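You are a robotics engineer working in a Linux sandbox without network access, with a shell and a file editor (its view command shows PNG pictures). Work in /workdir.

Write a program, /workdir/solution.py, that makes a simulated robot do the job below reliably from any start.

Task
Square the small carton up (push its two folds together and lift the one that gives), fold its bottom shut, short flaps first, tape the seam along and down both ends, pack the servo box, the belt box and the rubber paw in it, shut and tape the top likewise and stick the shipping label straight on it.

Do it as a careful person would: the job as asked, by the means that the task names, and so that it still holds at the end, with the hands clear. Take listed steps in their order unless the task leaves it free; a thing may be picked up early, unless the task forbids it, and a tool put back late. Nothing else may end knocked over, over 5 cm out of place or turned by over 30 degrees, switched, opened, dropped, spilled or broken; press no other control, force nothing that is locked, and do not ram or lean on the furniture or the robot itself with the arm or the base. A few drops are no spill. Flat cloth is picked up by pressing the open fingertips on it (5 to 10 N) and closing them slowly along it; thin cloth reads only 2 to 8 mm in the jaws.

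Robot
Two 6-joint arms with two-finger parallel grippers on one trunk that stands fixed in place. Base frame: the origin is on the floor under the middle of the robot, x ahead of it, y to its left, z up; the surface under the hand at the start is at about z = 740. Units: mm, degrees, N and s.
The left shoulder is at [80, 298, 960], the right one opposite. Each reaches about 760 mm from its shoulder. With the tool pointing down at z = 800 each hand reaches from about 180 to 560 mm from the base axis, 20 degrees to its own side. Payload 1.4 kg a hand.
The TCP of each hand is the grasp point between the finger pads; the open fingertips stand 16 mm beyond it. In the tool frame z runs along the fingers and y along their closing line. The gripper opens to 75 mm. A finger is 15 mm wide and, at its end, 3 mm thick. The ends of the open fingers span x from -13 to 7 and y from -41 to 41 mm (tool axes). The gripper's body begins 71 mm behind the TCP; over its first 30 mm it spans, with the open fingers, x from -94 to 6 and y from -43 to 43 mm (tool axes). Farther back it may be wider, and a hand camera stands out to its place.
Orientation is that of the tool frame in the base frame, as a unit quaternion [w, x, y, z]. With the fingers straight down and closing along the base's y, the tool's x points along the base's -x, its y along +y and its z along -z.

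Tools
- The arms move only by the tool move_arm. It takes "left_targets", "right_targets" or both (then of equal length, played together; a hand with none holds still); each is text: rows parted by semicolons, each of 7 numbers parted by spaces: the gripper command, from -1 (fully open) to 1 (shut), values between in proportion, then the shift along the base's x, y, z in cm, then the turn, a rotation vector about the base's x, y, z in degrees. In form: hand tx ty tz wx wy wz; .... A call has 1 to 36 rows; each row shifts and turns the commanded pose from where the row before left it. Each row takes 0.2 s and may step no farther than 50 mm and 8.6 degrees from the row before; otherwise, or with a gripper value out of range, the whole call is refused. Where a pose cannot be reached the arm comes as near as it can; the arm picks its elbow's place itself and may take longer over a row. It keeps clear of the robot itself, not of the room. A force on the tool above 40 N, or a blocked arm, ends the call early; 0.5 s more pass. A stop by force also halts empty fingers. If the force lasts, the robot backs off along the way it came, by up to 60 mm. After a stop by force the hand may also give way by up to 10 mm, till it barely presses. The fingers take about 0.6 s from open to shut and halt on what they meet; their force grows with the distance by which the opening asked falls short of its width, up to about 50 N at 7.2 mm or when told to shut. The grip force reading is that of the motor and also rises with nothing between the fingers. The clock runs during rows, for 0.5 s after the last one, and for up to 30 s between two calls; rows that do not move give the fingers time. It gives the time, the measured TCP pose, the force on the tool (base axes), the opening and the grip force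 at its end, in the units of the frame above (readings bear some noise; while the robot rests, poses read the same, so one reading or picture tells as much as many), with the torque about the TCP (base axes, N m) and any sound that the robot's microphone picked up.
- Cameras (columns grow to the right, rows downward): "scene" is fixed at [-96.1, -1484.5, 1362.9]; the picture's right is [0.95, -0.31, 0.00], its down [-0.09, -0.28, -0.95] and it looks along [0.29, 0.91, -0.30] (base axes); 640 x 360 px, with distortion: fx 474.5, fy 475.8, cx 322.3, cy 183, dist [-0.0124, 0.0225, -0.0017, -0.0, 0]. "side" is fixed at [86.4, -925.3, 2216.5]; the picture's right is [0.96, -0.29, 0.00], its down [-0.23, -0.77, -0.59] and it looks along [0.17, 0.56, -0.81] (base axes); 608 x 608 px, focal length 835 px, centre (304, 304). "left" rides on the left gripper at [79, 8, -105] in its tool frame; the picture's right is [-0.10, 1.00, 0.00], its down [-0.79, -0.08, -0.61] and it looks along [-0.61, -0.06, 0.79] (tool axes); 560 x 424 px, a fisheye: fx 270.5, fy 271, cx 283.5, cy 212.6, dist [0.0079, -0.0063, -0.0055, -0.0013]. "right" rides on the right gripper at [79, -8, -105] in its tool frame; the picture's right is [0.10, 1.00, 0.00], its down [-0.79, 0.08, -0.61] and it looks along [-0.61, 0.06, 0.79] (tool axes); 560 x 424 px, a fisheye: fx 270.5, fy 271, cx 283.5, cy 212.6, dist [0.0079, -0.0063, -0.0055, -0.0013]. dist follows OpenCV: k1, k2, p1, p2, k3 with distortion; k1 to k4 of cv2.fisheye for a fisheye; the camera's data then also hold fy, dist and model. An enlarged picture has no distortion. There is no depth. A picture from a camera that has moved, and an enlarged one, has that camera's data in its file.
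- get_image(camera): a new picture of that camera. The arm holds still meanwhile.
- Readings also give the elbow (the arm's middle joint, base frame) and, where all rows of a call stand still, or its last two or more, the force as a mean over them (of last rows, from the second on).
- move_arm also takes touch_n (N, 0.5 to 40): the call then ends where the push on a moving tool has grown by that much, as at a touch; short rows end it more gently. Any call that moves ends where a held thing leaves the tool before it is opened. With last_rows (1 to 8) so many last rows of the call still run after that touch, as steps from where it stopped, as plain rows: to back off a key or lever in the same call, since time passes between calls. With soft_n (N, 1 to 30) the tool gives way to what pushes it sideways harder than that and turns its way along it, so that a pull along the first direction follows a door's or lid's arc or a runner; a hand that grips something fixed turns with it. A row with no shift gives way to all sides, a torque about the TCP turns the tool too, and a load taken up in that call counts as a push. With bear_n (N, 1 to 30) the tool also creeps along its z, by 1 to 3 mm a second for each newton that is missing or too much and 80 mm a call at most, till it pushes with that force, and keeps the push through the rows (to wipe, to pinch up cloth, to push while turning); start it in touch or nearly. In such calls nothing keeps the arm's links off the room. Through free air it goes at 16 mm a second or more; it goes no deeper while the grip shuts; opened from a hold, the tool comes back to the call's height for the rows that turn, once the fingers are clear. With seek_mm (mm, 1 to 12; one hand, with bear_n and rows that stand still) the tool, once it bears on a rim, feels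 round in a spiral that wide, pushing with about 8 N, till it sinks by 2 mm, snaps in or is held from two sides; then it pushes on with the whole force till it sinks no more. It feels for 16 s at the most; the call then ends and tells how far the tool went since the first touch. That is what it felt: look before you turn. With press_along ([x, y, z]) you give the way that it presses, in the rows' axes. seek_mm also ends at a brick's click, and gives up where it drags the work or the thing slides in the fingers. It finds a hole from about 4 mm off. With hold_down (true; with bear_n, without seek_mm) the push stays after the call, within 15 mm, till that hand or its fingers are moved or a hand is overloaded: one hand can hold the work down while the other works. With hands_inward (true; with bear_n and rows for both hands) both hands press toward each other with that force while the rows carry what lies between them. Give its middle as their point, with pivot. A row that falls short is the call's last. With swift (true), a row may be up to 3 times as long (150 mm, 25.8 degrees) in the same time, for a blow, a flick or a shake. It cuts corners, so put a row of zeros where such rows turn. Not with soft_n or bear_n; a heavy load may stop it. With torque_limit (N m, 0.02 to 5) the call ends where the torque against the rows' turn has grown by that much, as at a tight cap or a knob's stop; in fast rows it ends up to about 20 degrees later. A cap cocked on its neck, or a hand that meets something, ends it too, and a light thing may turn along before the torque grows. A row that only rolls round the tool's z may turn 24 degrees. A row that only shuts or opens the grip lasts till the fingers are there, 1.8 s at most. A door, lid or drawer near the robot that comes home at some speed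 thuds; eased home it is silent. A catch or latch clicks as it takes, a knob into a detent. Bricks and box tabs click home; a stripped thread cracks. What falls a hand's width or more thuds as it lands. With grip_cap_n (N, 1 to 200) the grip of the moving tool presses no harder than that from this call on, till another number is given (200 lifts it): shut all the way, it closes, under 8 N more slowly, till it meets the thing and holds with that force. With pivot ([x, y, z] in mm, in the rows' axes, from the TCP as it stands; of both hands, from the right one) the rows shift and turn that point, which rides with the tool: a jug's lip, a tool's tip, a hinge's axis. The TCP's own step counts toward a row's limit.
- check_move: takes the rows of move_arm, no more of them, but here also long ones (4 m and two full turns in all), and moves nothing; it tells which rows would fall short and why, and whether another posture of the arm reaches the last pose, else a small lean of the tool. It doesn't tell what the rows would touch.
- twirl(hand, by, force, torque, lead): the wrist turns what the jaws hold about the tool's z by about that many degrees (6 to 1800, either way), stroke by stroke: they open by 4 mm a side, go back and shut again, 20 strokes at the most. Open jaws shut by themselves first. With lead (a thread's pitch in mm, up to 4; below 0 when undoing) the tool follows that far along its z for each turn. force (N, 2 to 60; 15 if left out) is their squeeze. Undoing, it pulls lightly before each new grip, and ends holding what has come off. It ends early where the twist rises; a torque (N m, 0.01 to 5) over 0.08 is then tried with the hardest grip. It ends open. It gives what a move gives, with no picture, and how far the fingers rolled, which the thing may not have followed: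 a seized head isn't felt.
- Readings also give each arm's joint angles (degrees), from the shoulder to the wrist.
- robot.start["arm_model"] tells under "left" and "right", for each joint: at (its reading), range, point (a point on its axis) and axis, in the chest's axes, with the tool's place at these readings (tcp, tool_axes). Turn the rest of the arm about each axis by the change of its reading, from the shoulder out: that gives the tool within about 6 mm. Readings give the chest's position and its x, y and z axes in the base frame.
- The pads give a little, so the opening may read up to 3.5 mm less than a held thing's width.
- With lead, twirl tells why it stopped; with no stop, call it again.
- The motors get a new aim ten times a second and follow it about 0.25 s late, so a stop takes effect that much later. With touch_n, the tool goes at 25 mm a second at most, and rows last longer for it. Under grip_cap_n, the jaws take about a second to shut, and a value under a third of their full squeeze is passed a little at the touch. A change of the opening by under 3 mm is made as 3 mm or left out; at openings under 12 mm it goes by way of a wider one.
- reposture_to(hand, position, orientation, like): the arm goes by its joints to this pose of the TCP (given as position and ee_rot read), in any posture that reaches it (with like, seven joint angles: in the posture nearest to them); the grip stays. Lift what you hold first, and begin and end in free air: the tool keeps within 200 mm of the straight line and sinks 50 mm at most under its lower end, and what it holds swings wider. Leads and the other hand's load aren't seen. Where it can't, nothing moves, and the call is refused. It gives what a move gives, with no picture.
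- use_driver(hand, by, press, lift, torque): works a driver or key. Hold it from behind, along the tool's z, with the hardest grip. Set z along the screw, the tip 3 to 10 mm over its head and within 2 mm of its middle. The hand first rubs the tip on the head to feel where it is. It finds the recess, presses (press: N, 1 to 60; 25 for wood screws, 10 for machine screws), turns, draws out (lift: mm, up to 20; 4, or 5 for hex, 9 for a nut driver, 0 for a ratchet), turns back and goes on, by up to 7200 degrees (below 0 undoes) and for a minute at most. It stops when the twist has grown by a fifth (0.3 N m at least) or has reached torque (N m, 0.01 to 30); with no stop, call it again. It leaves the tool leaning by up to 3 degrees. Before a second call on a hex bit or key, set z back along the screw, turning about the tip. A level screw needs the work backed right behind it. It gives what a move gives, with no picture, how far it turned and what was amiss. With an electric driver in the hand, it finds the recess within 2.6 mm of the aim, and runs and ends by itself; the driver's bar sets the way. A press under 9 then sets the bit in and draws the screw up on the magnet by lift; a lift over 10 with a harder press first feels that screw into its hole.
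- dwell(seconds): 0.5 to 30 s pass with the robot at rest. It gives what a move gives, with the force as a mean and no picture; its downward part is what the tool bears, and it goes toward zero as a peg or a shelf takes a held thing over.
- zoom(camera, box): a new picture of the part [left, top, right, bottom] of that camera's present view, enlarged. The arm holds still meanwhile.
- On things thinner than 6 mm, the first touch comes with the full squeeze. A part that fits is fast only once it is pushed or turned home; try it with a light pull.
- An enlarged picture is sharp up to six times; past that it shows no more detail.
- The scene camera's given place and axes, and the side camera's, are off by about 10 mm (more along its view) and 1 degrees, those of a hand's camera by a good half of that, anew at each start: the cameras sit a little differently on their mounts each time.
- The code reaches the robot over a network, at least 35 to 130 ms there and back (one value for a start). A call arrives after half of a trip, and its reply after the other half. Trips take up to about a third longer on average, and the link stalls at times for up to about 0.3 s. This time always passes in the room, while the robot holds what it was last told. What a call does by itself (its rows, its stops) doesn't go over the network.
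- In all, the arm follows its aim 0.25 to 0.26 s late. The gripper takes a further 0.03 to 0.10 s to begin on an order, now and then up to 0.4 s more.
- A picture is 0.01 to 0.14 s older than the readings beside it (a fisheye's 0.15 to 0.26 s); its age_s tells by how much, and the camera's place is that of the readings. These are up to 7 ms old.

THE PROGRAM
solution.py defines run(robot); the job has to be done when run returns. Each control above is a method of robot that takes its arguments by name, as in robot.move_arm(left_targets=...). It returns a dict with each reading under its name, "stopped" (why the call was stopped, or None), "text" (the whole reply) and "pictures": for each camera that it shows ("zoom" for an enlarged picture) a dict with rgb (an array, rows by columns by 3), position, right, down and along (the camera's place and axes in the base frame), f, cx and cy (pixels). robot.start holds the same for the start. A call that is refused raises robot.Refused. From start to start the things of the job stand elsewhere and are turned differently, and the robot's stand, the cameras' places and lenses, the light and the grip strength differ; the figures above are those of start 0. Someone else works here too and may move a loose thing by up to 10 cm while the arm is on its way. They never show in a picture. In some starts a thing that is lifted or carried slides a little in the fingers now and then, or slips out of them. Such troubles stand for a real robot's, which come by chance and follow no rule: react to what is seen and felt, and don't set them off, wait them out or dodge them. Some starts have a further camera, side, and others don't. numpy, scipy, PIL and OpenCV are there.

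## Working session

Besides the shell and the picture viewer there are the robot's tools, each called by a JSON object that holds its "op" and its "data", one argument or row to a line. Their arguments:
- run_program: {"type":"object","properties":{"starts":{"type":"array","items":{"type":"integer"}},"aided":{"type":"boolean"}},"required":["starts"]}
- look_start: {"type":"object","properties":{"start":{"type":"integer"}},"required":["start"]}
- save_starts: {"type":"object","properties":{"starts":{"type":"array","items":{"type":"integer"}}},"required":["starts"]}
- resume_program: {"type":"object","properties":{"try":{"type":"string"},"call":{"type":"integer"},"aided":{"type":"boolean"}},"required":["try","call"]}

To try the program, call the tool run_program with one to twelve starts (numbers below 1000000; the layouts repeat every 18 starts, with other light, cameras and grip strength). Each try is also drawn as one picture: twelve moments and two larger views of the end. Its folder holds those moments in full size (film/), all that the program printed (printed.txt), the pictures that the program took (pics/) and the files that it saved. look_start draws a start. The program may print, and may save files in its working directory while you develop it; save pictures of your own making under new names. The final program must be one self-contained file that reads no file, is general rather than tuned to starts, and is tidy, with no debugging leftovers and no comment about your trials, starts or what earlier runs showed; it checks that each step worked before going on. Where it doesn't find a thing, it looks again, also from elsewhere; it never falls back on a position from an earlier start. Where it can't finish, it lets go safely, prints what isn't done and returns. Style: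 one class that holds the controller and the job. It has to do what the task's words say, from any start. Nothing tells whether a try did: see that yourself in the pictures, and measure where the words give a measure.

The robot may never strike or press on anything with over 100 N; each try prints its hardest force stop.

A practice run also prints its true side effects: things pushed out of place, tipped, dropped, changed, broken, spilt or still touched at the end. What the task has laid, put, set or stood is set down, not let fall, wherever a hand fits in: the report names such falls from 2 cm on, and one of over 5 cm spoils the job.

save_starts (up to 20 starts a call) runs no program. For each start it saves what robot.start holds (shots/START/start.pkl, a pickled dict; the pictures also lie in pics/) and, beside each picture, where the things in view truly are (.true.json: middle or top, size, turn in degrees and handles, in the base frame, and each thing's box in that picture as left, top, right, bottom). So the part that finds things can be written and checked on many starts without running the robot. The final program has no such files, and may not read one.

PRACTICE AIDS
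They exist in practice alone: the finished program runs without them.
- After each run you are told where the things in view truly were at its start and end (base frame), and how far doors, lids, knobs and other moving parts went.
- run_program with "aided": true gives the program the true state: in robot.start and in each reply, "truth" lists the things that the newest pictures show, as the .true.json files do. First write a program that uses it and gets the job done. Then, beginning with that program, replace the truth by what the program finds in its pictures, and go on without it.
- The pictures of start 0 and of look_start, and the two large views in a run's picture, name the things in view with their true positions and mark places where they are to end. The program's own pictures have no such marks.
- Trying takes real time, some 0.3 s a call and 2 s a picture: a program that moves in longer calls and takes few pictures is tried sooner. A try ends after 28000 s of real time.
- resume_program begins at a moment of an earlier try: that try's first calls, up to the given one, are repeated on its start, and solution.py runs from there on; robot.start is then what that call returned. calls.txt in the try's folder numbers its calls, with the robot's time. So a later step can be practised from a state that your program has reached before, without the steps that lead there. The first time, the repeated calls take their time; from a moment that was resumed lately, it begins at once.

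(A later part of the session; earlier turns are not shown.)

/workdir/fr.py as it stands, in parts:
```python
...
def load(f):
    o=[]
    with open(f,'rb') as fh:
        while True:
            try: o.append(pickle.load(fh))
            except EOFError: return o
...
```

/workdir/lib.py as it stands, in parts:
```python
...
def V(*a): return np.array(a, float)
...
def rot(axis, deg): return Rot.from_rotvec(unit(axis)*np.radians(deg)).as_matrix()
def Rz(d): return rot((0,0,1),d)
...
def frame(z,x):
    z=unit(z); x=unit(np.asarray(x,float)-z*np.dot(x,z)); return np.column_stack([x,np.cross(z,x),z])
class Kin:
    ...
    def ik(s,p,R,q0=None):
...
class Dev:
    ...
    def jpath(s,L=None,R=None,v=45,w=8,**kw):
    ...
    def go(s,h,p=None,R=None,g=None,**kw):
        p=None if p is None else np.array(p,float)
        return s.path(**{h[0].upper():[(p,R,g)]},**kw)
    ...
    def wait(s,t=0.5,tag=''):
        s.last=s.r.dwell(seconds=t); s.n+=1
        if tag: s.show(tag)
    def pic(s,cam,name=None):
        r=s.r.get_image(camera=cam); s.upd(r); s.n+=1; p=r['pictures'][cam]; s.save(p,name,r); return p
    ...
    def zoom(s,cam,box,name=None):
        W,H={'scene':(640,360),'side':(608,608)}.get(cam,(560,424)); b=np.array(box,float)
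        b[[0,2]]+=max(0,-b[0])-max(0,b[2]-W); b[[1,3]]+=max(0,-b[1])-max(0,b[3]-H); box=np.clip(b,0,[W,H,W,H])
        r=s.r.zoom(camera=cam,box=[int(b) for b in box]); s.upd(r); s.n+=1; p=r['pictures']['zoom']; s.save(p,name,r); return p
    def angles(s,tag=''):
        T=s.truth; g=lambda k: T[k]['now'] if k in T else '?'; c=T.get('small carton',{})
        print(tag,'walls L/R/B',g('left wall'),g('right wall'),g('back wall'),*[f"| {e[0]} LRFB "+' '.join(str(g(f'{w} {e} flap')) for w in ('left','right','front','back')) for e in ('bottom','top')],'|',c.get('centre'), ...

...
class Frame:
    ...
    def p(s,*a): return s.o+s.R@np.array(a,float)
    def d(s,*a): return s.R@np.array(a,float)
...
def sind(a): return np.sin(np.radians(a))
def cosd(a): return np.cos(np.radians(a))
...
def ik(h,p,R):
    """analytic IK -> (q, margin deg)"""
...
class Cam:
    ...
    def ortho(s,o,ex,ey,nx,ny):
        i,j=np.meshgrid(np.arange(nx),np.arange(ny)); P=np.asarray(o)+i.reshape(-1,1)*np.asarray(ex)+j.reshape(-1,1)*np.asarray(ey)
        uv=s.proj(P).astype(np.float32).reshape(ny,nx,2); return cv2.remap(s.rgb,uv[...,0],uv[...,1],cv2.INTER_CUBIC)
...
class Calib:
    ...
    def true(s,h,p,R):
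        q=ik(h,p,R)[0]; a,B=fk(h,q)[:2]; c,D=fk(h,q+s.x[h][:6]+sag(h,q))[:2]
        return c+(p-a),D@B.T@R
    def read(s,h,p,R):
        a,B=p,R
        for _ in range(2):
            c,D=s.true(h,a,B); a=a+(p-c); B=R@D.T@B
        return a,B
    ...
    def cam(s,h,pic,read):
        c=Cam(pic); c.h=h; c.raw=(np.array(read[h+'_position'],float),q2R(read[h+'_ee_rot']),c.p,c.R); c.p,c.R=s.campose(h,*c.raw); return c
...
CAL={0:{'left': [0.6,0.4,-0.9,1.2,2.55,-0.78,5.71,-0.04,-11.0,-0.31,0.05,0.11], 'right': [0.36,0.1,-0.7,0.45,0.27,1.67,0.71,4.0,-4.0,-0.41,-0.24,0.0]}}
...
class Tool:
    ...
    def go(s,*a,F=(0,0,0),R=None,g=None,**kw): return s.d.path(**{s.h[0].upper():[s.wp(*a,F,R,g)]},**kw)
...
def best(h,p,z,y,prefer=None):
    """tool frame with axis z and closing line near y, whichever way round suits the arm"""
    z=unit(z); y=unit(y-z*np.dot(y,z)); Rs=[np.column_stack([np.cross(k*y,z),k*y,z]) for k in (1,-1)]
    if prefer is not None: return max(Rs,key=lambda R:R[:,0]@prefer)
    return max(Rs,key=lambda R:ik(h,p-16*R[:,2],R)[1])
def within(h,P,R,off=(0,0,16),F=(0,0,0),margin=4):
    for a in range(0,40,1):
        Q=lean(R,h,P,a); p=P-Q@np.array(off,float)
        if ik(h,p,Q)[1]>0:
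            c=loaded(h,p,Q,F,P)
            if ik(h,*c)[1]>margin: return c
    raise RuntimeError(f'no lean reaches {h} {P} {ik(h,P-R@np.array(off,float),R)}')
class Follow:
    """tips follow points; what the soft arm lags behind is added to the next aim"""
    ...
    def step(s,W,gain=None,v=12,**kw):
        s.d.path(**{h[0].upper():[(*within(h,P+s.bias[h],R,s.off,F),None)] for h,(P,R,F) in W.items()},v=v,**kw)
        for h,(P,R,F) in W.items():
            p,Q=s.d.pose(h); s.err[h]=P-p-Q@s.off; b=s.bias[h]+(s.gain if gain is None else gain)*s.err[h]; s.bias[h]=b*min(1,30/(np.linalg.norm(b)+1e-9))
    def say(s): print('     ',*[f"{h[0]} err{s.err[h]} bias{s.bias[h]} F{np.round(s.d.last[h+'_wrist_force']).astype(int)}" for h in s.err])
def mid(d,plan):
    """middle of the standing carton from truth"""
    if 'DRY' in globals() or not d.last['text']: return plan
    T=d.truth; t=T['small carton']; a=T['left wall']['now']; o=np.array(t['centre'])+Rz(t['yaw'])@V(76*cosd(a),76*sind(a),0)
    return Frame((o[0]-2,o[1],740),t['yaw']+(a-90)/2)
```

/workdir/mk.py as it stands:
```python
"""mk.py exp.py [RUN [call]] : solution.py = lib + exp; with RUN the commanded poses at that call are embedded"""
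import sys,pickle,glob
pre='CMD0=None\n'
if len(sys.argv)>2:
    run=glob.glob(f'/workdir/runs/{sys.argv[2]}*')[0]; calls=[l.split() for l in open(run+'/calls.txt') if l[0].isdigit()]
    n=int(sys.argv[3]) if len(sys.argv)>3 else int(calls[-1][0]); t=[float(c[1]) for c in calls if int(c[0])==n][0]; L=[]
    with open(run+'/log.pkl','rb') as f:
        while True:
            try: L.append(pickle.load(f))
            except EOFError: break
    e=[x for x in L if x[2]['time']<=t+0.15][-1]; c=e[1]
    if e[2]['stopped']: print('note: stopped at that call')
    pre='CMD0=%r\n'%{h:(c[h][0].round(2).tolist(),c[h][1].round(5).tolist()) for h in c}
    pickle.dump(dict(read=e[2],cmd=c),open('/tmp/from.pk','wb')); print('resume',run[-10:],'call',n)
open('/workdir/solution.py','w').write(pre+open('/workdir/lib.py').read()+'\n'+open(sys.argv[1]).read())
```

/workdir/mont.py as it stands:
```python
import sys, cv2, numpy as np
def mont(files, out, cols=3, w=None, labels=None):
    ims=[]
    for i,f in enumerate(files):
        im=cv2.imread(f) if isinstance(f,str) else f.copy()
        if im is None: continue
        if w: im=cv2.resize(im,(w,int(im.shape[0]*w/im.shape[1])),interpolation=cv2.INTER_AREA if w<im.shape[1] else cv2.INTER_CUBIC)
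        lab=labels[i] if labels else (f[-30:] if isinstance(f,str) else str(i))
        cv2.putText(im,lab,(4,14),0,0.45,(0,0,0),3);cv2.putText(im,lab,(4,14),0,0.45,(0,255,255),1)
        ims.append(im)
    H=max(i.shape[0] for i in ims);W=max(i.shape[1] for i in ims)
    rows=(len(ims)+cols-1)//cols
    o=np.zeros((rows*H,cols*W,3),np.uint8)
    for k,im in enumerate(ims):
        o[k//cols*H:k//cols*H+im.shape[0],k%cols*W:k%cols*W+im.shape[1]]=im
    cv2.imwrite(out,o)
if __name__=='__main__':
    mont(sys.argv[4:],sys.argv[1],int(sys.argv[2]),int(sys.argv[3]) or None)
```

View /workdir/v/a.png

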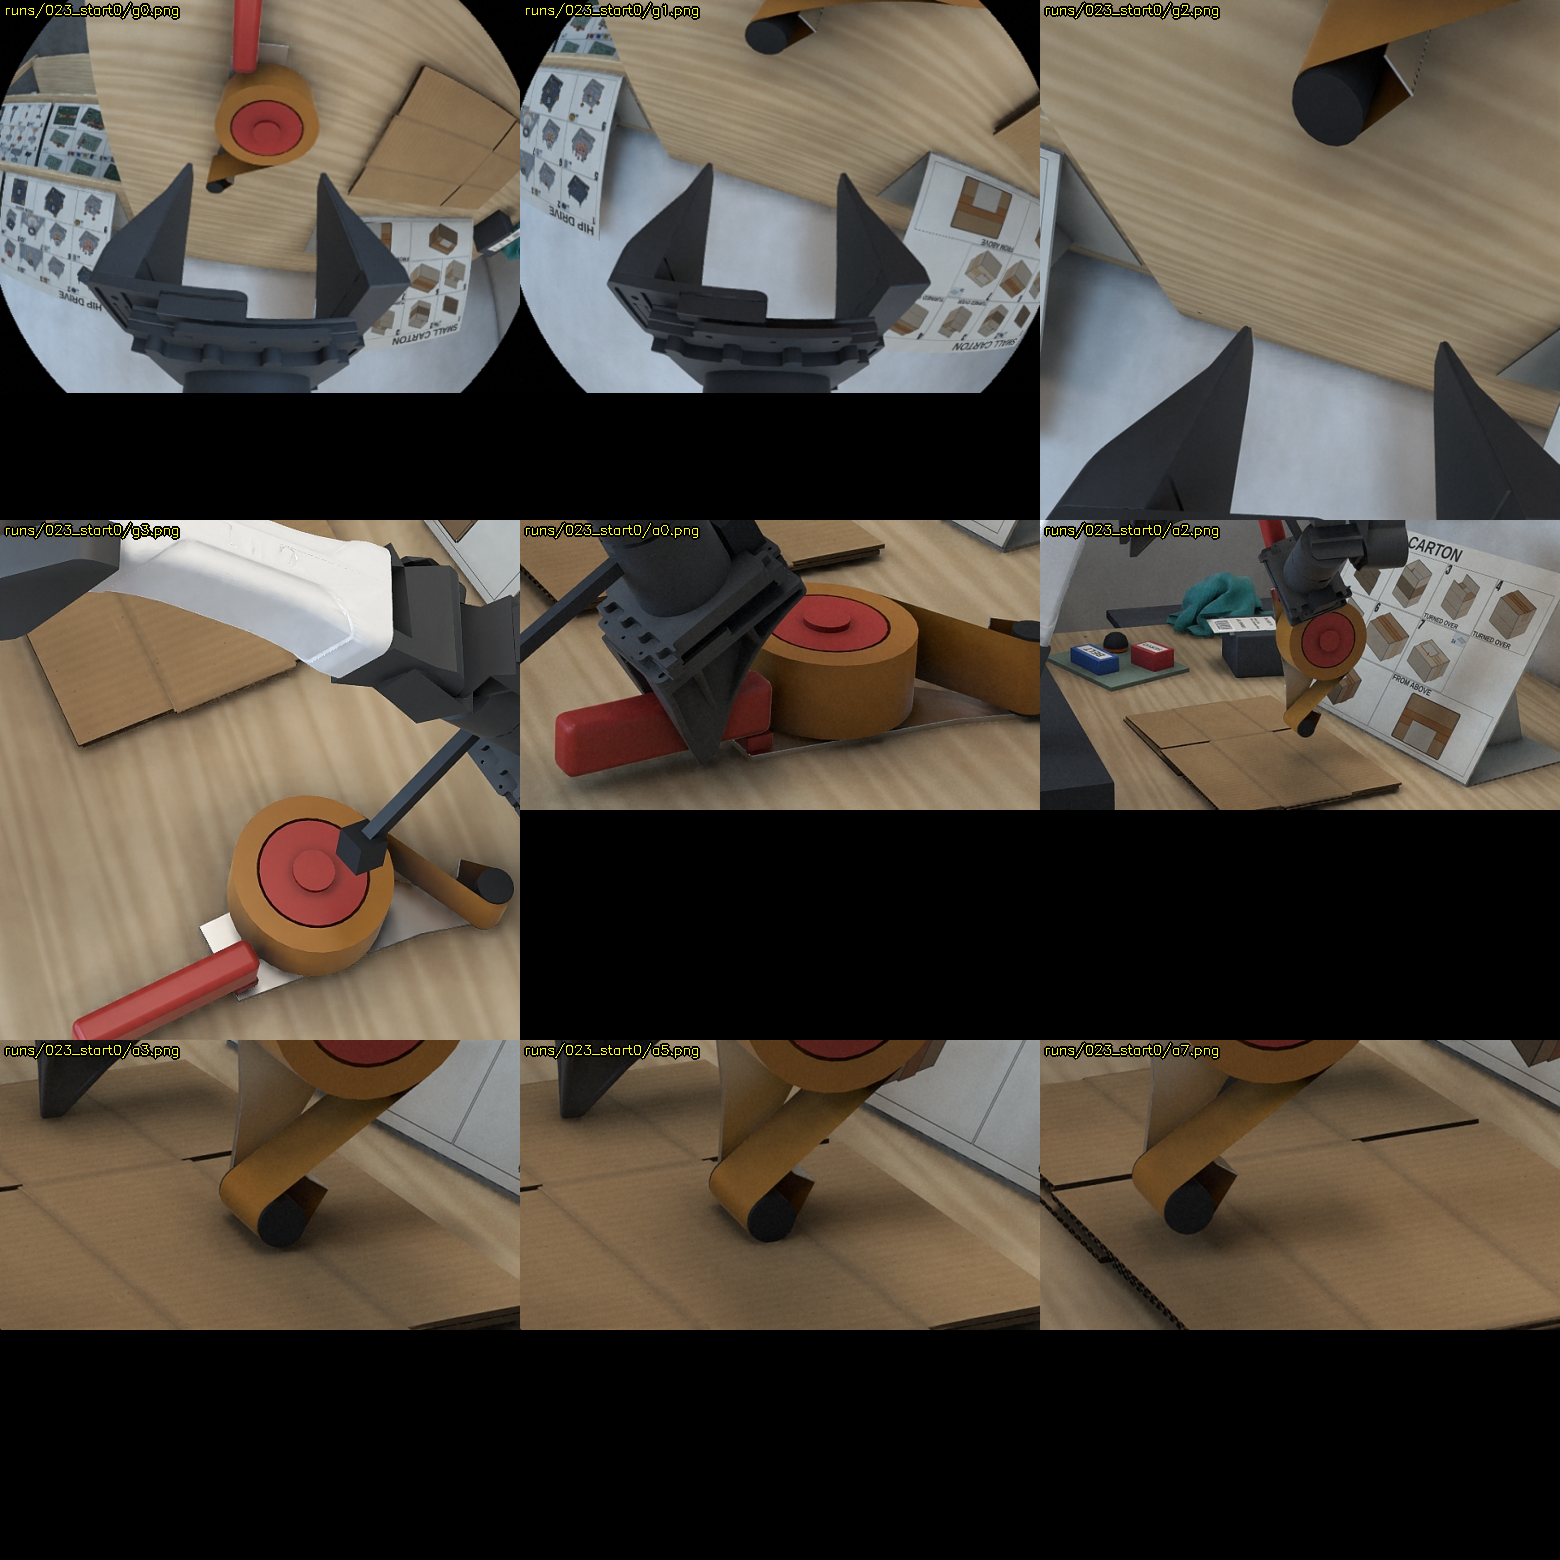

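```bash
cd /workdir && cat > t.py <<'EOF'
exec(open('lib.py').read())
import pickle
out=[]
for n in ('g0','g2'):
    o=pickle.load(open(f'runs/023_start0/{n}.pkl','rb')); K=Calib(); K.x={h:np.array(x) for h,x in CAL[0].items()}
    c=K.cam('right',o['pic'],o['read']); G=Frame((400,-502,740),8); k=4
    im=c.ortho(G.p(-40,80,53),G.d(1/k,0,0),G.d(0,-1/k,0),210*k,180*k)[:,:,::-1].copy()
    for x in range(-40,171,10): cv2.line(im,((x+40)*k,0),((x+40)*k,8 if x%50 else 720),(255,255,255),1)
    for y in range(-100,81,10): cv2.line(im,(0,(80-y)*k),(8 if y%50 else 840,(80-y)*k),(255,255,255),1)
    out.append(im)
cv2.imwrite('v/a.png',np.hstack(out))
EOF
python3 t.py
```

```text
(no output)
```

View /workdir/v/a.png

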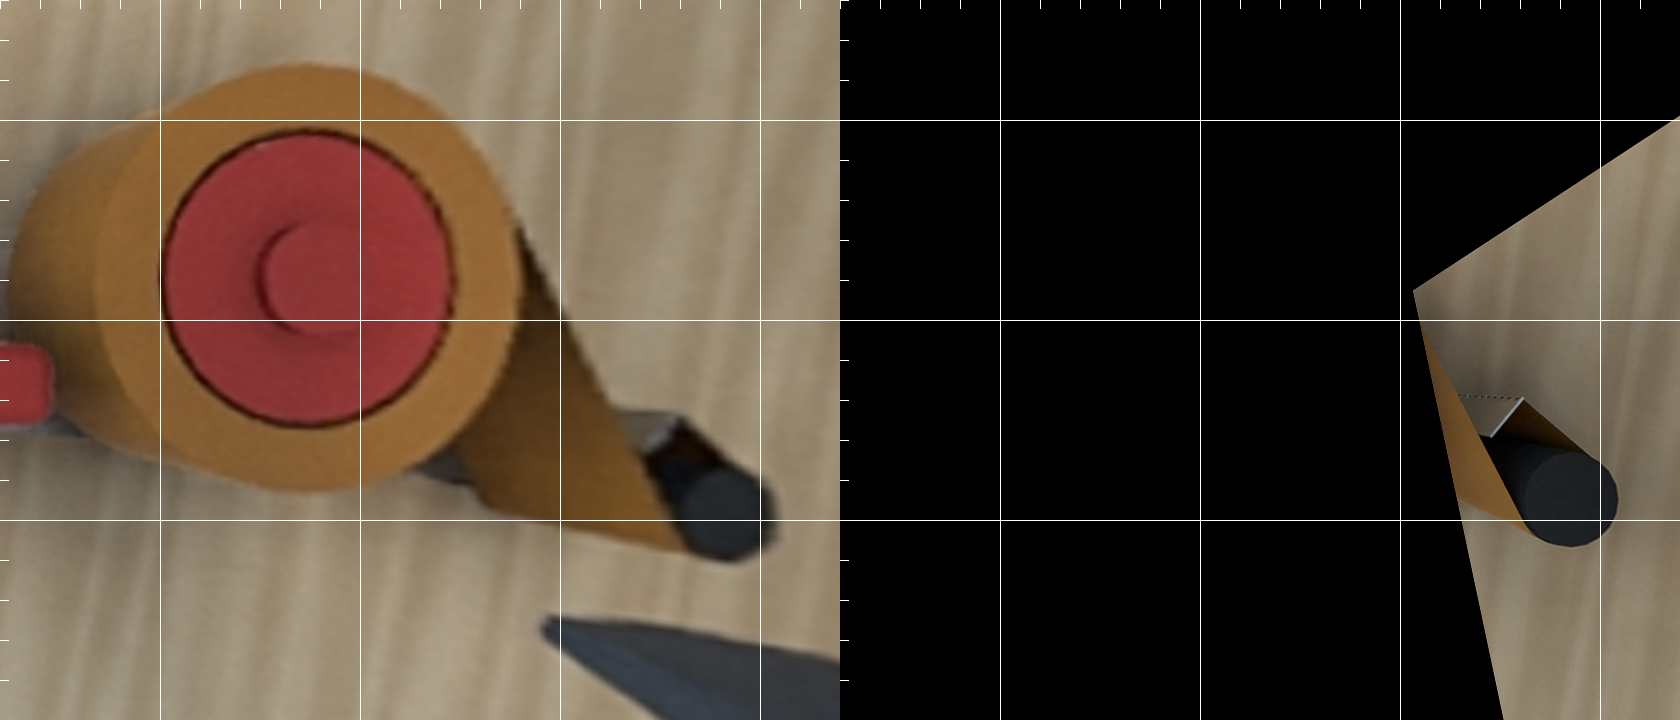

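```bash
cd /workdir && cat > t.py <<'EOF'
exec(open('geo.py').read())
RO=V(143,-45,29)
def grip(tau,flip,x): return V(x,-15,20),frame(V(sind(tau),0,-cosd(tau)),V(1 if flip else -1,0,0))
def W(P,t,lam,g):
    Q=rot(np.cross(Z,t),lam)@np.column_stack([-Z,-t,np.cross(Z,t)]); return P+Q@(g[0]-RO),Q@g[1]
def path(c,t,top):
    for s,z,lam in ((-135,-40,8),(-124,0,10),(-110,12,15),(0,12,30),(110,12,45),(124,0,48),(124,-45,48),(150,-55,35)): yield V(*c,top)+s*t+z*Z,lam
for flip,tau,x in ((0,30,-70),(0,45,-70),(0,15,-75),(0,0,-80),(0,60,-90),(1,0,-60),(1,20,-70),(1,-20,-60),(1,40,-100)):
    g=grip(tau,flip,x); print('flip',flip,'tau',tau)
    for cx in (410,460):
        row=[]
        for az in range(60,285,15):
            t=V(cosd(az),sind(az),0); bestm=(-999,0)
            for cy in (-150,-100,-50,0,50):
                m=min(ik('right',*W(P,t,lam,g))[1] for top in (913,840) for P,lam in path((cx,cy),t,top))
                bestm=max(bestm,(m,cy))
            if bestm[0]>-3: row.append('%d:%d(y%d)'%(az,*bestm))
        print('   ',cx,*row)
EOF
python3 t.py
```

```text
flip 0 tau 30
    410
    460
flip 0 tau 45
    410
    460
flip 0 tau 15
    410 180:-1(y-150)
    460
flip 0 tau 0
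    410
    460
flip 0 tau 60
    410
    460
flip 1 tau 0
    410 75:8(y-150) 90:17(y-50) 105:25(y0) 120:31(y50) 135:29(y50) 150:17(y50) 165:8(y50) 180:2(y50) 195:-1(y50)
    460 75:16(y-150) 90:22(y-100) 105:30(y-50) 120:33(y50) 135:30(y50) 150:18(y50) 165:9(y50) 180:3(y50)
flip 1 tau 20
    410 105:19(y-150) 120:26(y-150) 135:33(y-100) 150:43(y50) 165:35(y50) 180:6(y0)
    460 105:24(y-150) 120:32(y-150) 135:41(y-100) 150:45(y0) 165:18(y0)
flip 1 tau -20
    410
    460 135:-1(y50)
flip 1 tau 40
    410 120:1(y-150) 135:26(y-150) 150:17(y-100)
    460 120:15(y-150) 135:14(y-150)
```

```bash
cd /workdir && cat > t.py <<'EOF'
exec(open('geo.py').read())
import glob
def things(S):
    T={}
    for f in glob.glob(f'shots/{S}/pics/*.true.json'):
        for t in json.load(open(f))['things']: T[t['name']]=t
    return T
def grip(tau,flip,x): return V(x,-15,20),frame(V(sind(tau),0,-cosd(tau)),V(1 if flip else -1,0,0))
for S in range(18):
    T=things(S); g=T['red tape gun']; c=T['small carton']; G=Frame((*g['centre'][:2],740),g['yaw']); row=[]
    for tau,x in ((0,-70),(15,-75),(25,-80)):
        p,R=grip(tau,1,x)
        for turn in range(0,90,2):
            q,m=ik('right',G.p(*p),Rz(turn)@G.R@R)
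            if m>2: break
        row.append('%3d'%turn); row.append(str(q.round().astype(int)))
    print(S,g['centre'][:2],g['yaw'],c['centre'][:2],c['yaw'],*row[::2],row[3])
EOF
python3 t.py
```

```text
Traceback (most recent call last):
  File "/workdir/t.py", line 10, in <module>
    T=things(S); g=T['red tape gun']; c=T['small carton']; G=Frame((*g['centre'][:2],740),g['yaw']); row=[]
                   ~^^^^^^^^^^^^^^^^
KeyError: 'red tape gun'
```

```bash
cd /workdir && sed -i "s/T=things(S); g=T\['red tape gun'\]/T=things(S)\n    if 'red tape gun' not in T: print(S,[k for k in T if 'gun' in k or 'tape' in k]); continue\n    g=T['red tape gun']/" t.py && python3 t.py
```

```text
0 []
1 []
2 []
3 []
4 []
5 []
6 []
7 []
8 []
9 []
10 []
11 []
12 []
13 []
14 []
15 []
16 []
17 []
```

```bash
cd /workdir && ls shots/0 shots/0/pics; cat top.py | head -20
```

```text
shots/0:
pics
start.pkl

shots/0/pics:
000_left.json
000_left.png
000_left.true.json
000_right.json
000_right.png
000_right.true.json
000_scene.json
000_scene.png
000_scene.true.json
000_side.json
000_side.png
000_side.true.json
exec(open('geo.py').read())
import glob
out=[];k=0.27
for S in range(18):
    st=pickle.load(open(f'shots/{S}/start.pkl','rb')); P=st['pictures']; c=Cam(P.get('side') or P['scene'])
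    im=c.ortho((850,550,742),(0,-1/k,0),(-1/k,0,0),int(1300*k),int(750*k))[:,:,::-1].copy(); px=lambda p:(int((550-p[1])*k),int((850-p[0])*k))
    T={}
    for f in glob.glob(f'shots/{S}/pics/*.true.json'):
        for t in json.load(open(f))['things']: T[t['name']]=t
    for n,t in T.items():
        if 'size' in t and 'centre' in t:
            a,b=t['size'][0]/2,t['size'][1]/2; box=(-110,260,-121,121) if n=='small carton' else (-a,a,-b,b); F=Frame(t['centre'],t['yaw'])
            cv2.polylines(im,[np.array([px(F.p(box[i],box[j],0)) for i,j in((0,2),(1,2),(1,3),(0,3))])],True,(255,0,255),1)
    cv2.rectangle(im,px((600,0)),px((300,-300)),(0,255,0),1); cv2.putText(im,str(S),(3,16),0,0.6,(0,255,255),2); out.append(im)
    f=lambda n:('%d,%d/%d'%(*T[n]['centre'][:2],T[n]['yaw']) if n in T else '-')
    print(S,'side' in P,*[f(n) for n in('small carton','order board','label feeder','red tape gun','carton leaflet')],[n for n in T if 'carton' not in n and n not in('order board','label feeder','red tape gun','servo box','belt box','rubber paw','shipping label')])
out+=[out[0]*0]*2
cv2.imwrite('v/a.png',np.vstack([np.hstack(out[i:i+4]) for i in range(0,20,4)]))
```

```bash
cd /workdir && python3 top.py >/dev/null; cat > t.py <<'EOF'
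exec(open('geo.py').read())
def grip(tau,flip,x): return V(x,-15,20),frame(V(sind(tau),0,-cosd(tau)),V(1 if flip else -1,0,0))
for gx in (360,410,480):
  for gy in (-420,-500,-570):
    G=Frame((gx,gy,740),0); row=[]
    for tau,x in ((0,-70),(15,-75),(25,-80)):
        p,R=grip(tau,1,x)
        for turn in range(-20,90,2):
            q,m=ik('right',G.p(*p),Rz(turn)@G.R@R)
            if m>2: break
        row.append('%3d'%turn); row.append(str(q.round().astype(int)))
    print(gx,gy,*row[::2],row[3])
EOF
python3 t.py
```

```text
360 -420  26  18  12 [-48  18 151   5  76 114]
360 -500  14   8   4 [-58  25 138  11  76 114]
360 -570   8   2  -2 [-64  32 125  17  76 115]
410 -420  32  24  22 [-41  24 140  10  76 116]
410 -500  22  14  12 [-51  30 129  15  76 116]
410 -570  14   8   6 [-57  37 116  21  76 115]
480 -420  38  32  30 [-33  33 123  18  76 115]
480 -500  28  22  20 [-43  38 113  23  76 116]
480 -570  20  16  14 [-50  45 100  29  76 115]
```

View /workdir/v/a.png

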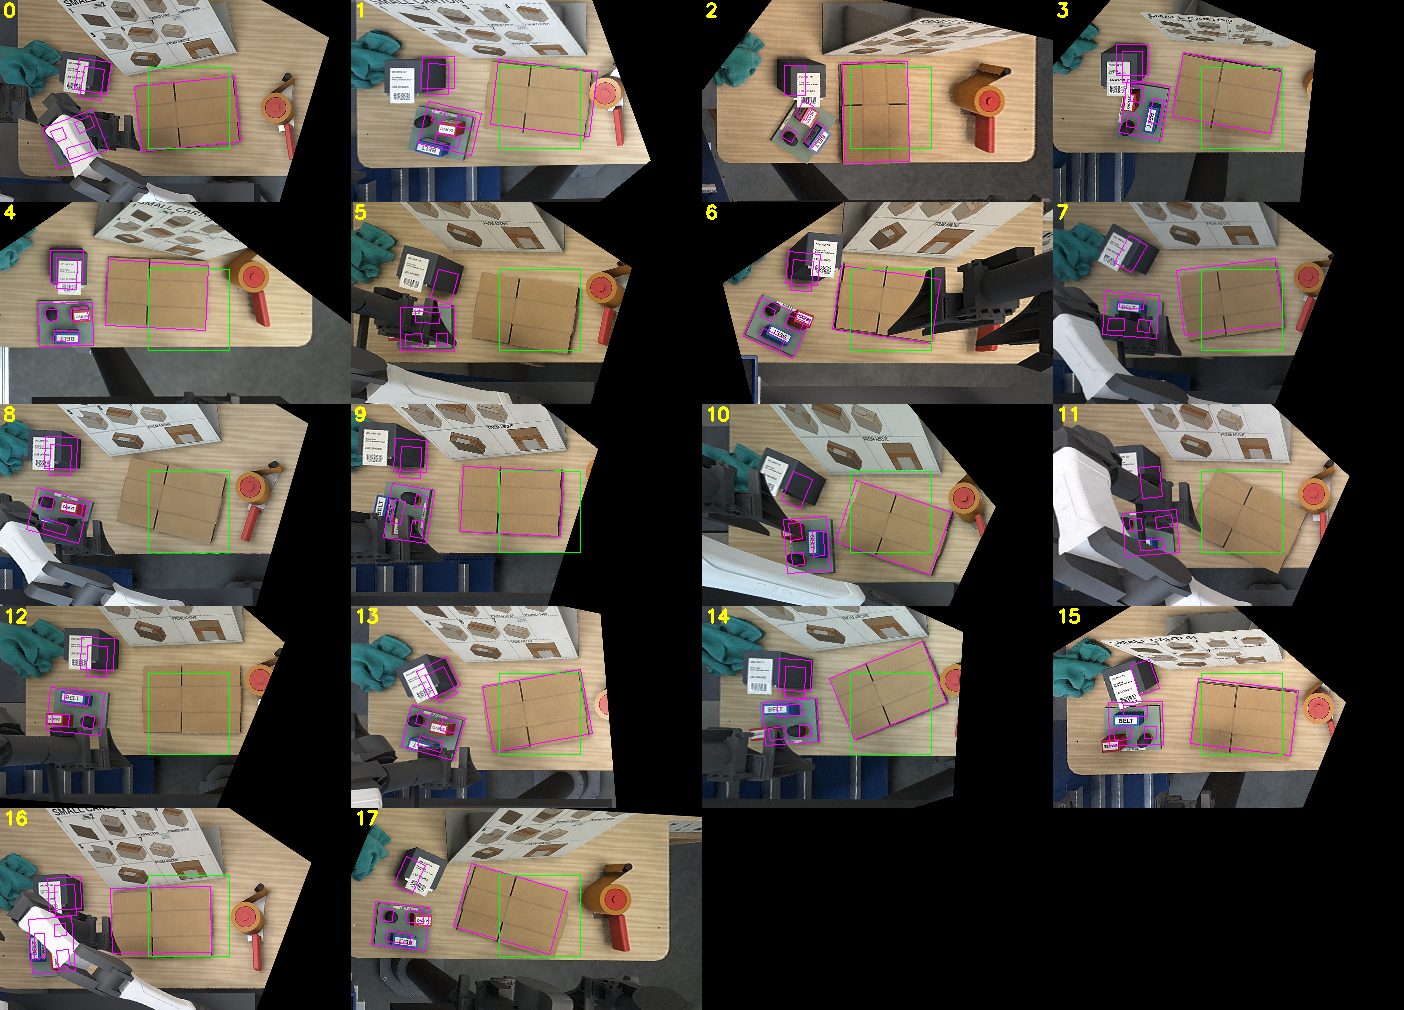

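```bash
cd /workdir && cat >> lib.py <<'EOF'
def fold(d,B,long,angles,look=None,tag='',zh=169,back=(),hold=0):
    U={'left':B.d(0,-1,0),'right':B.d(0,1,0)} if long else {'left':B.d(1,0,0),'right':B.d(-1,0,0)}
    half,zh,M,r=(76,zh+4,0.44,52) if long else (111,zh,0.3,48)
    side=B.d(1,0,0) if long else B.d(0,1,0)
    def wp(h,a,r=r,n=5):
        beta={'left':35,'right':-10} if long else {h:np.interp(a,[0,100],[15,6]) for h in U}
        u=U[h]; N=cosd(a)*u-sind(a)*Z; P=B.p(0,0,zh)-half*u+r*(sind(a)*u+cosd(a)*Z)-n*N-(0 if long else 42-beta[h]*1.3)*side
        out=np.interp(a,[0,80,135],[8,16,9]) if not long else np.interp(a,[0,80],[0,12] if h=='left' else [20,42])
        R=best(h,P,-Z+np.tan(np.radians(out))*u+np.tan(np.radians(beta[h]))*side,u,-side if h=='left' or not long else side*SR)
        return P,R,N*M*1000/r*np.clip(a/13,0,1)
    up=lambda h,z: (*within(h,wp(h,-22)[0]+z*Z,wp(h,-22)[1]),1)
    d.jpath(L=[up('left',45)],R=[up('right',45)]); f=Follow(d,gain=0.5)
    for a in angles:
        f.step({h:wp(h,a) for h in U})
        if look and a>=15: look(f'{tag}{a}'); f.say()
    if hold: d.wait(hold)
    for a in back: f.step({h:(*wp(h,a,n=10)[:2],0*Z) for h in U})
    d.path(**{h[0].upper():[within(h,wp(h,back[-1])[0]+z*Z-U[h]*o,wp(h,back[-1])[1]) for z,o in ((25,15),(45,45))] for h in U},v=15)
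SR=-1
EOF
cat > e.py <<'EOF'
def run(robot):
    d=Dev(robot); d.pic('scene')
    def look(n,w=120):
        d.zoom('scene',[320-w,160-w*0.56,320+w,160+w*0.56],n); d.angles(n)
    B=mid(d,Frame((406,-19,740),-87))
    def hold(B,up=0):
        R=best('right',B.p(0,-77,226),B.d(-0.3,0,-1),B.d(0,1,0),B.d(1,0,0)); return B.p(0,-78,228+up),R,None
    d.jpath(L=[(V(380,230,1010),frame(V(0.3,0,-1),V(-1,0,0)))],R=[(*hold(B,50)[:2],-0.3)]); d.go('right',*hold(B)[:2],v=12); d.grip('right',1); print(d.last['right_width'])
    B1=Frame((425,-45,740),-62); d.path(R=[hold(B,10),hold(B1,10),hold(B1,0)],v=12,w=4); d.grip('right',-0.3); d.path(R=[hold(B1,50)]); look('a1')
    B=mid(d,B1); print(B.o)
    fold(d,B,True,[-22,0,15,30,45,60,75,85],look,'l',back=(65,45),hold=3); look('lx')
    B=mid(d,B1)
    R=best('left',B.p(-60,0,230),B.d(0.55,0,-1),B.d(0,1,0),B.d(-1,0,0))
    d.jpath(R=[(V(330,-380,960),frame(V(0.2,0,-1),V(0,1,0)),-0.6)],L=[(*within('left',B.p(-70,0,250),R),-0.9)]); f=Follow(d,gain=0.5)
    for z,F,g in ((222,0,-0.9),(205,6,-0.9),(190,10,-0.5),(180,13,0),(177,15,0.2)):
        d.g['left']=g; f.step({'left':(B.p(-70,0,z),R,-F*Z)}); look(f'h{z}'); f.say()
EOF
python3 mk.py e.py 038 && python3 dry.py 0 038_start0/s_after5.pkl -g
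```

```text
resume 038_start0 call 115
dry ok, t=37
call: armgap lowL lowR marginL marginR beam
0: 138 182 182 19 10 65 | 1: 138 182 182 22 13 65 | 2: 140 182 182 22 22 65 | 3: 139 182 182 22 10 65 | 4: 192 182 182 22 13 65 | 5: 189 182 182 22 0 65 | 6: 153 182 182 8 2 65 | 7: 153 182 182 16 30 65 | 8: 116 182 182 32 29 65 | 9: 37 182 182 29 27 65 | 10: 49 182 182 22 26 65 | 11: 73 182 182 23 25 65 | 12: 75 182 179 24 24 65 | 13: 76 175 163 26 24 65 | 14: 71 169 159 30 24 65 | 15: 54 178 169 27 24 65 | 16: 68 182 182 29 25 65 | 17: 91 182 182 10 26 65 | 18: 108 182 182 16 28 65 | 19: 249 182 182 35 28 65 | 20: 249 182 182 40 28 65 | 21: 258 164 182 39 28 65 | 22: 262 155 182 37 28 65 | 23: 265 145 182 37 28 65
```

```bash
cd /workdir && sed -i "s/d.path(R=\[hold(B1,50)\])/d.path(R=[within('right',hold(B1,40)[0],hold(B1)[1],(0,0,0))])/" e.py && python3 mk.py e.py 038 && python3 dry.py 0 038_start0/s_after5.pkl
```

```text
resume 038_start0 call 115
dry ok, t=36
```

{"op": "resume_program", "data": {
  "try": "038_start0",
  "call": 115,
  "aided": true
}}

```text
start 0: the program ran to its end; ended at 228 s after 39 calls; force stops 0; side effects: parcel front bottom is still touched; picture: runs/039_start0/film.png
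truly, at the start (base frame, mm): small carton middle [419.0, -71.0, 742.0], turned -84.0 degrees; servo box middle [389.0, 236.0, 764.0], turned 114.0 degrees; small carton inside top [377.0, -75.0, 818.0], turned -84.0 degrees; belt box middle [294.0, 255.0, 761.0], turned 109.0 degrees; rubber paw middle [350.0, 333.0, 764.0], turned -69.0 degrees; shipping label middle [541.0, 209.0, 815.0], turned -98.0 degrees; order board middle [335.0, 271.0, 744.0], turned 111.0 degrees; small carton left bottom flap middle [334.0, -45.0, 748.0], turned to 0.0 degrees (shut 90.0, open 0.0); small carton front bottom flap middle [333.0, -80.0, 742.0], turned to 0.0 degrees (shut 90.0, open 0.0); small carton left wall middle [416.0, -36.0, 748.0], turned to 2.0 degrees (shut 90.0, open 0.0); small carton back bottom flap middle [348.0, -229.0, 751.0], turned to 0.0 degrees (shut 90.0, open 0.0); label feeder middle [567.0, 205.0, 777.0], turned -98.0 degrees; small carton right bottom flap middle [356.0, -264.0, 744.0], turned to -0.0 degrees (shut 90.0, open 0.0); small carton back wall middle [434.0, -221.0, 751.0], turned to 178.0 degrees (shut 90.0, open 0.0); small carton left top flap middle [498.0, -28.0, 748.0], turned to 0.0 degrees (shut 90.0, open 0.0); small carton front top flap middle [505.0, -63.0, 742.0], turned to 0.0 degrees (shut 90.0, open 0.0)
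truly, at the end (base frame, mm): small carton middle [292.0, -110.0, 864.0], turned -59.0 degrees; servo box middle [389.0, 236.0, 764.0], turned 114.0 degrees; small carton inside top [357.0, -70.0, 906.0], turned -59.0 degrees; belt box middle [294.0, 255.0, 761.0], turned 109.0 degrees; rubber paw middle [350.0, 333.0, 764.0], turned -69.0 degrees; shipping label middle [541.0, 209.0, 815.0], turned -98.0 degrees; small carton left bottom flap middle [319.0, -11.0, 908.0], turned to 90.0 degrees (shut 90.0, open 0.0); small carton left wall middle [301.0, 23.0, 864.0], turned to 87.5 degrees (shut 90.0, open 0.0); small carton front bottom flap middle [324.0, -90.0, 912.0], turned to 90.3 degrees (shut 90.0, open 0.0); small carton back bottom flap middle [420.0, -39.0, 950.0], turned to 10.2 degrees (shut 90.0, open 0.0); small carton back wall middle [426.0, -35.0, 864.0], turned to 92.5 degrees (shut 90.0, open 0.0); small carton left top flap middle [301.0, 23.0, 781.0], turned to 0.0 degrees (shut 90.0, open 0.0); small carton right bottom flap middle [399.0, -135.0, 908.0], turned to 90.0 degrees (shut 90.0, open 0.0); small carton front top flap middle [295.0, -108.0, 778.0], turned to 5.4 degrees (shut 90.0, open 0.0); small carton back top flap middle [425.0, -36.0, 778.0], turned to 2.7 degrees (shut 90.0, open 0.0); small carton right wall middle [417.0, -168.0, 864.0], turned to 87.5 degrees (shut 90.0, open 0.0)
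truly, parts that move: small carton left bottom flap turns from 90 (shut) to 0 (open) degrees: 0 at the start, -1.3 to 142.2 on the way, 90 at the end; small carton front bottom flap turns from 90 (shut) to 0 (open) degrees: 0 at the start, -2.6 to 90.3 on the way, 90.3 at the end; small carton left wall turns from 90 (shut) to 0 (open) degrees: 2 at the start, 2 to 89.8 on the way, 87.5 at the end; small carton back bottom flap turns from 90 (shut) to 0 (open) degrees: 0 at the start, -3.1 to 26.1 on the way, 10.2 at the end; small carton right bottom flap turns from 90 (shut) to 0 (open) degrees: -0 at the start, -0.9 to 142.2 on the way, 90 at the end; small carton back wall turns from 90 (shut) to 0 (open) degrees: 178 at the start, 90.2 to 178 on the way, 92.5 at the end; small carton left top flap turns from 90 (shut) to 0 (open) degrees: 0 at the start, 0 to 0 on the way, 0 at the end; small carton front top flap turns from 90 (shut) to 0 (open) degrees: 0 at the start, 0 to 17.6 on the way, 5.4 at the end
 82.7 14.3 13.6 | t LRFB 0.0 -0.1 6.3 0.3 | [348.0, -86.0, 864.0] -61.0 90 call 13
      l err[7.  3.9 0.8] bias[ 3.2  3.1 -1.3] F[6 3 3] r err[-2.7  4.2  0.4] bias[ 1.6  3.6 -1.3] F[-7 -4  3]
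l30 walls L/R/B 89.8 89.8 90.2 | b LRFB 83.5 82.8 24.4 18.2 | t LRFB 0.0 -0.1 4.3 2.4 | [351.0, -85.0, 864.0] -61.0 90 call 15
      l err[-2.8 -2.7 -1. ] bias[ 1.8  1.7 -1.8] F[2 5 3] r err[-0.9  3.6 -0.2] bias[ 1.2  5.4 -1.3] F[-3 -2  6]
l45 walls L/R/B 89.8 89.8 90.2 | b LRFB 83.9 83.3 26.8 23.8 | t LRFB 0.0 -0.1 0.3 6.4 | [356.0, -83.0, 864.0] -61.0 90 call 17
      l err[-13.9  -7.7  -6. ] bias[-5.2 -2.2 -4.9] F[9 2 8] r err[ 2.8  4.7 -5.3] bias[ 2.6  7.7 -4. ] F[-6 -7 10]
l60 walls L/R/B 89.5 89.5 90.5 | b LRFB 88.5 88.2 68.7 26.1 | t LRFB 0.0 -0.1 11.5 -4.1 | [342.0, -90.0, 863.0] -61.0 90 call 19
      l err[-11.4  -5.3  -2.4] bias[-10.8  -4.8  -6.1] F[6 3 7] r err[ 3.3  3.4 12.9] bias[4.3 9.4 2.5] F[-3 -3  7]
l75 walls L/R/B 88.9 88.9 91.1 | b LRFB 89.7 89.7 89.9 19.9 | t LRFB 0.0 -0.1 17.6 -3.3 | [334.0, -94.0, 860.0] -61.0 89 call 21
      l err[-17.4  -6.   -0.5] bias[-19.5  -7.8  -6.3] F[8 2 8] r err[14.   8.7 20.5] bias[11.3 13.8 12.7] F[-3 -2  6]
l85 walls L/R/B 88.9 88.9 91.1 | b LRFB 90.0 90.0 90.3 19.2 | t LRFB 0.0 -0.1 16.9 -2.4 | [335.0, -94.0, 861.0] -61.0 89 call 23
      l err[-23.   -9.3   0.4] bias[-27.4 -11.   -5.4] F[8 4 7] r err[14.   7.7 12.4] bias[17.3 16.7 17.9] F[-7 -6 11]
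lx walls L/R/B 87.9 87.9 92.1 | b LRFB 88.6 85.8 51.4 10.3 | t LRFB 0.0 -0.1 7.0 -1.1 | [286.0, -116.0, 864.0] -58.0 90 call 28
h222 walls L/R/B 87.9 87.9 92.1 | b LRFB 88.6 85.8 51.4 10.3 | t LRFB 0.0 -0.1 7.0 -1.1 | [286.0, -116.0, 864.0] -58.0 90 call 31
      l err[ 1.   1.9 -6. ] bias[ 0.5  0.9 -3. ] F[ 1 -2  1]
h205 walls L/R/B 87.8 87.8 92.2 | b LRFB 88.8 86.4 58.5 10.2 | t LRFB 0.0 -0.1 7.1 -0.9 | [286.0, -116.0, 864.0] -58.0 90 call 33
      l err[ 9.2 -7.7  5.2] bias[ 5.1 -2.9 -0.4] F[ 1 -1  2]
h190 walls L/R/B 87.6 87.6 92.4 | b LRFB 89.5 88.8 81.7 10.2 | t LRFB 0.0 -0.1 7.8 0.2 | [287.0, -114.0, 863.0] -58.0 90 call 35
      l err[  8.  -10.    9.5] bias[ 9.1 -7.9  4.4] F[0 1 6]
h180 walls L/R/B 87.5 87.5 92.5 | b LRFB 90.0 90.0 90.3 10.2 | t LRFB 0.0 -0.1 6.2 1.9 | [291.0, -111.0, 864.0] -59.0 90 call 37
      l err[11.1 -8.7  7.5] bias[ 14.7 -12.2   8.1] F[0 2 8]
h177 walls L/R/B 87.5 87.5 92.5 | b LRFB 90.0 90.0 90.3 10.2 | t LRFB 0.0 -0.1 5.4 2.7 | [292.0, -110.0, 864.0] -59.0 90 call 39
      l err[12.5 -8.   5.1] bias[ 20.9 -16.2  10.7] F[-2  3 11]
```

```bash
cd /workdir && head -8 runs/039_start0/printed.txt | cut -c1-200; python3 mont.py v/a.png 3 520 runs/039_start0/{a1,l15,l30,l45,l60,l85,lx,h205,h177}.png
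```

```text
2.6
a1 walls L/R/B 87.4 87.4 92.6 | b LRFB 82.7 82.6 -0.5 -1.4 | t LRFB 0.0 -0.1 6.3 ? | [350.0, -80.0, 864.0] -62.0 90 call 8
[416.7 -47.4 740. ]
l15 walls L/R/B 88.9 88.9 91.1 | b LRFB 82.8 82.7 14.3 13.6 | t LRFB 0.0 -0.1 6.3 0.3 | [348.0, -86.0, 864.0] -61.0 90 call 13
      l err[7.  3.9 0.8] bias[ 3.2  3.1 -1.3] F[6 3 3] r err[-2.7  4.2  0.4] bias[ 1.6  3.6 -1.3] F[-7 -4  3]
l30 walls L/R/B 89.8 89.8 90.2 | b LRFB 83.5 82.8 24.4 18.2 | t LRFB 0.0 -0.1 4.3 2.4 | [351.0, -85.0, 864.0] -61.0 90 call 15
      l err[-2.8 -2.7 -1. ] bias[ 1.8  1.7 -1.8] F[2 5 3] r err[-0.9  3.6 -0.2] bias[ 1.2  5.4 -1.3] F[-3 -2  6]
l45 walls L/R/B 89.8 89.8 90.2 | b LRFB 83.9 83.3 26.8 23.8 | t LRFB 0.0 -0.1 0.3 6.4 | [356.0, -83.0, 864.0] -61.0 90 call 17
```

View /workdir/v/a.png

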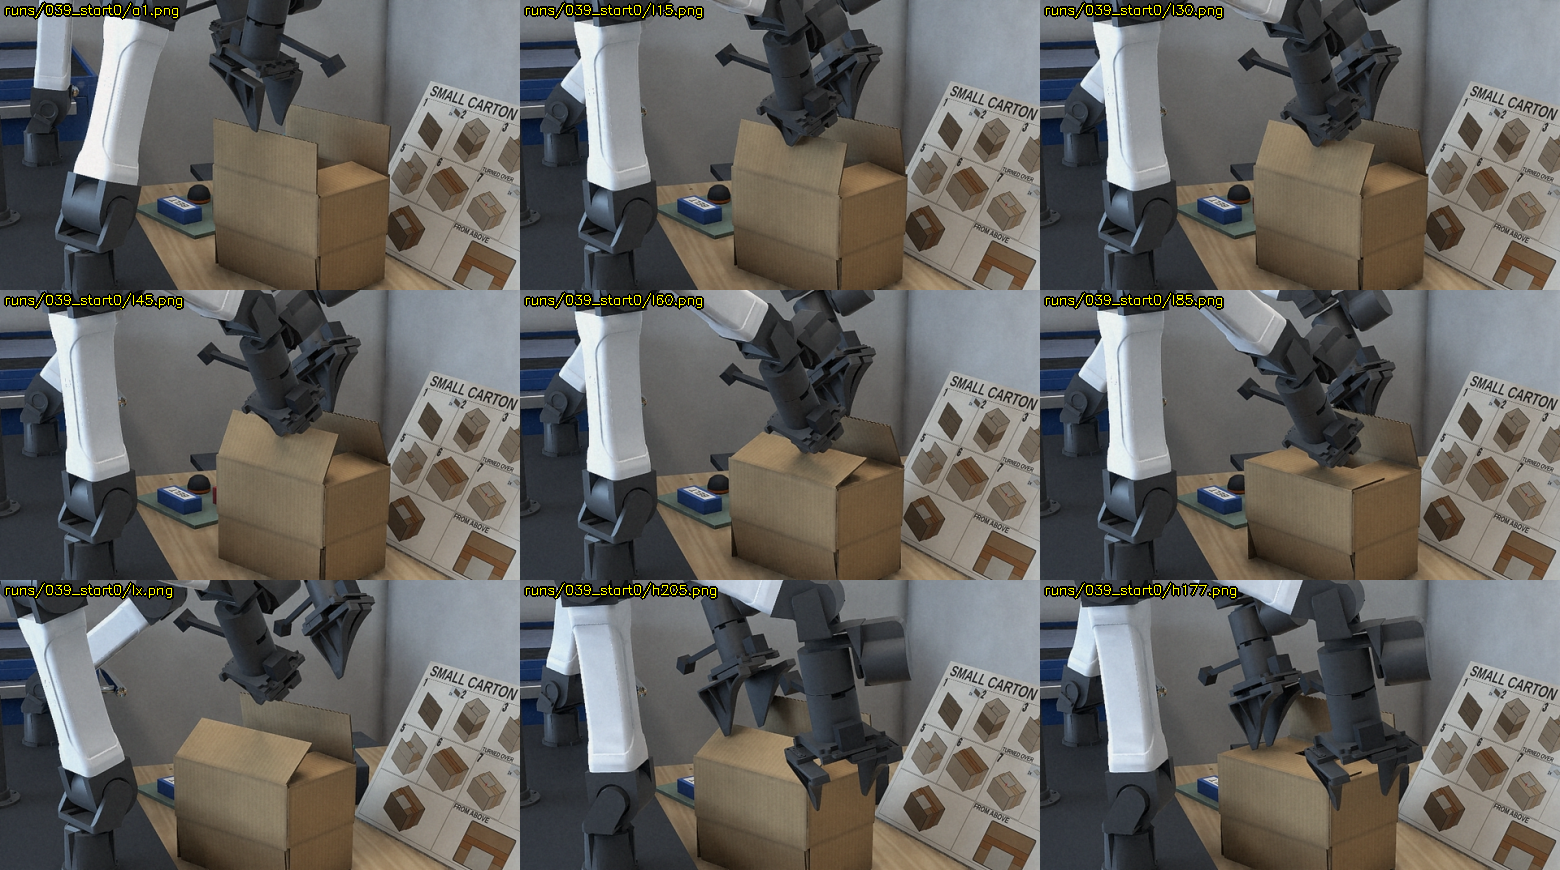

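```bash
cd /workdir && python3 - <<'EOF'
s=open('lib.py').read()
s=s.replace("return P,R,N*M*1000/r*np.clip(a/13,0,1)","return P,R,N*M*1000/r*np.interp(a,[0,13,50,90,120,160],[0,0.9,1,0.85,0.65,0.7])")
s=s.replace("np.interp(a,[0,80,135],[8,16,9])","np.interp(a,[0,80,135,160],[8,16,9,4])")
s=s.replace("    for a in back: f.step({h:(*wp(h,a,n=10)[:2],0*Z) for h in U})\n","    for a in back:\n        f.bias={h:f.bias[h]*0.5 for h in U}; f.step({h:(*wp(h,a,n=12)[:2],0*Z) for h in U},gain=0)\n")
s=s.replace("if look and a>=15","if look and a>=(15 if long else 140)")
open('lib.py','w').write(s)
s=open('e.py').read()
s=s.replace("    B=mid(d,Frame((406,-19,740),-87))\n","""    d.grip('left',-0.3); p,R=d.cmd['left']; d.go('left',p+55*Z); look('a0')
    B=mid(d,Frame((412,-5,740),-89)); fold(d,B,False,[-22,0,15,30,45,60,75,90,105,120,135,148,160],look,'s',back=(135,110,85,60),hold=2); look('sx')
    B=mid(d,Frame((406,-19,740),-87))\n""")
open('e.py','w').write(s)
EOF
python3 mk.py e.py 036 81 && python3 dry.py 0 036_start0/a1.pkl -g
```

```text
resume 036_start0 call 81
dry ok, t=57
call: armgap lowL lowR marginL marginR beam
0: 344 182 182 50 29 65 | 1: 347 182 182 38 29 65 | 2: 206 182 182 21 20 65 | 3: 206 182 182 24 23 65 | 4: 171 182 182 30 29 65 | 5: 119 182 182 30 29 65 | 6: 130 182 182 32 31 65 | 7: 128 182 182 32 31 65 | 8: 124 182 182 32 31 65 | 9: 119 182 181 32 31 65 | 10: 107 174 171 31 30 65 | 11: 94 165 162 30 29 65 | 12: 87 155 153 30 29 65 | 13: 84 145 142 30 30 65 | 14: 77 138 135 29 29 65 | 15: 74 133 131 29 29 65 | 16: 59 138 136 30 29 65 | 17: 64 162 158 32 31 65 | 18: 79 182 177 32 31 65 | 19: 100 182 182 30 29 65 | 20: 123 182 182 22 20 65 | 21: 138 182 182 22 10 65 | 22: 138 182 182 22 12 65 | 23: 140 182 182 22 22 65 | 24: 139 182 182 22 10 65 | 25: 192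 182 182 22 13 65 | 26: 190 182 182 22 4 65 | 27: 153 182 182 8 5 65 | 28: 153 182 182 16 30 65 | 29: 116 182 182 32 29 65 | 30: 45 182 182 30 27 65 | 31: 54 182 182 23 26 65 | 32: 72 182 182 23 25 65 | 33: 74 182 181 24 24 65 | 34: 76 179 167 27 24 65 | 35: 68 174 165 30 24 65 | 36: 58 182 176 31 24 65 | 37: 72 182 182 33 26 65 | 38: 94 182 182 10 26 65 | 39: 108 182 182 16 28 65 | 40: 249 182 182 35 28 65 | 41: 249 182 182 40 28 65 | 42: 258 164 182 39 28 65 | 43: 262 155 182 37 28 65 | 44: 265 145 182 37 28 65
```

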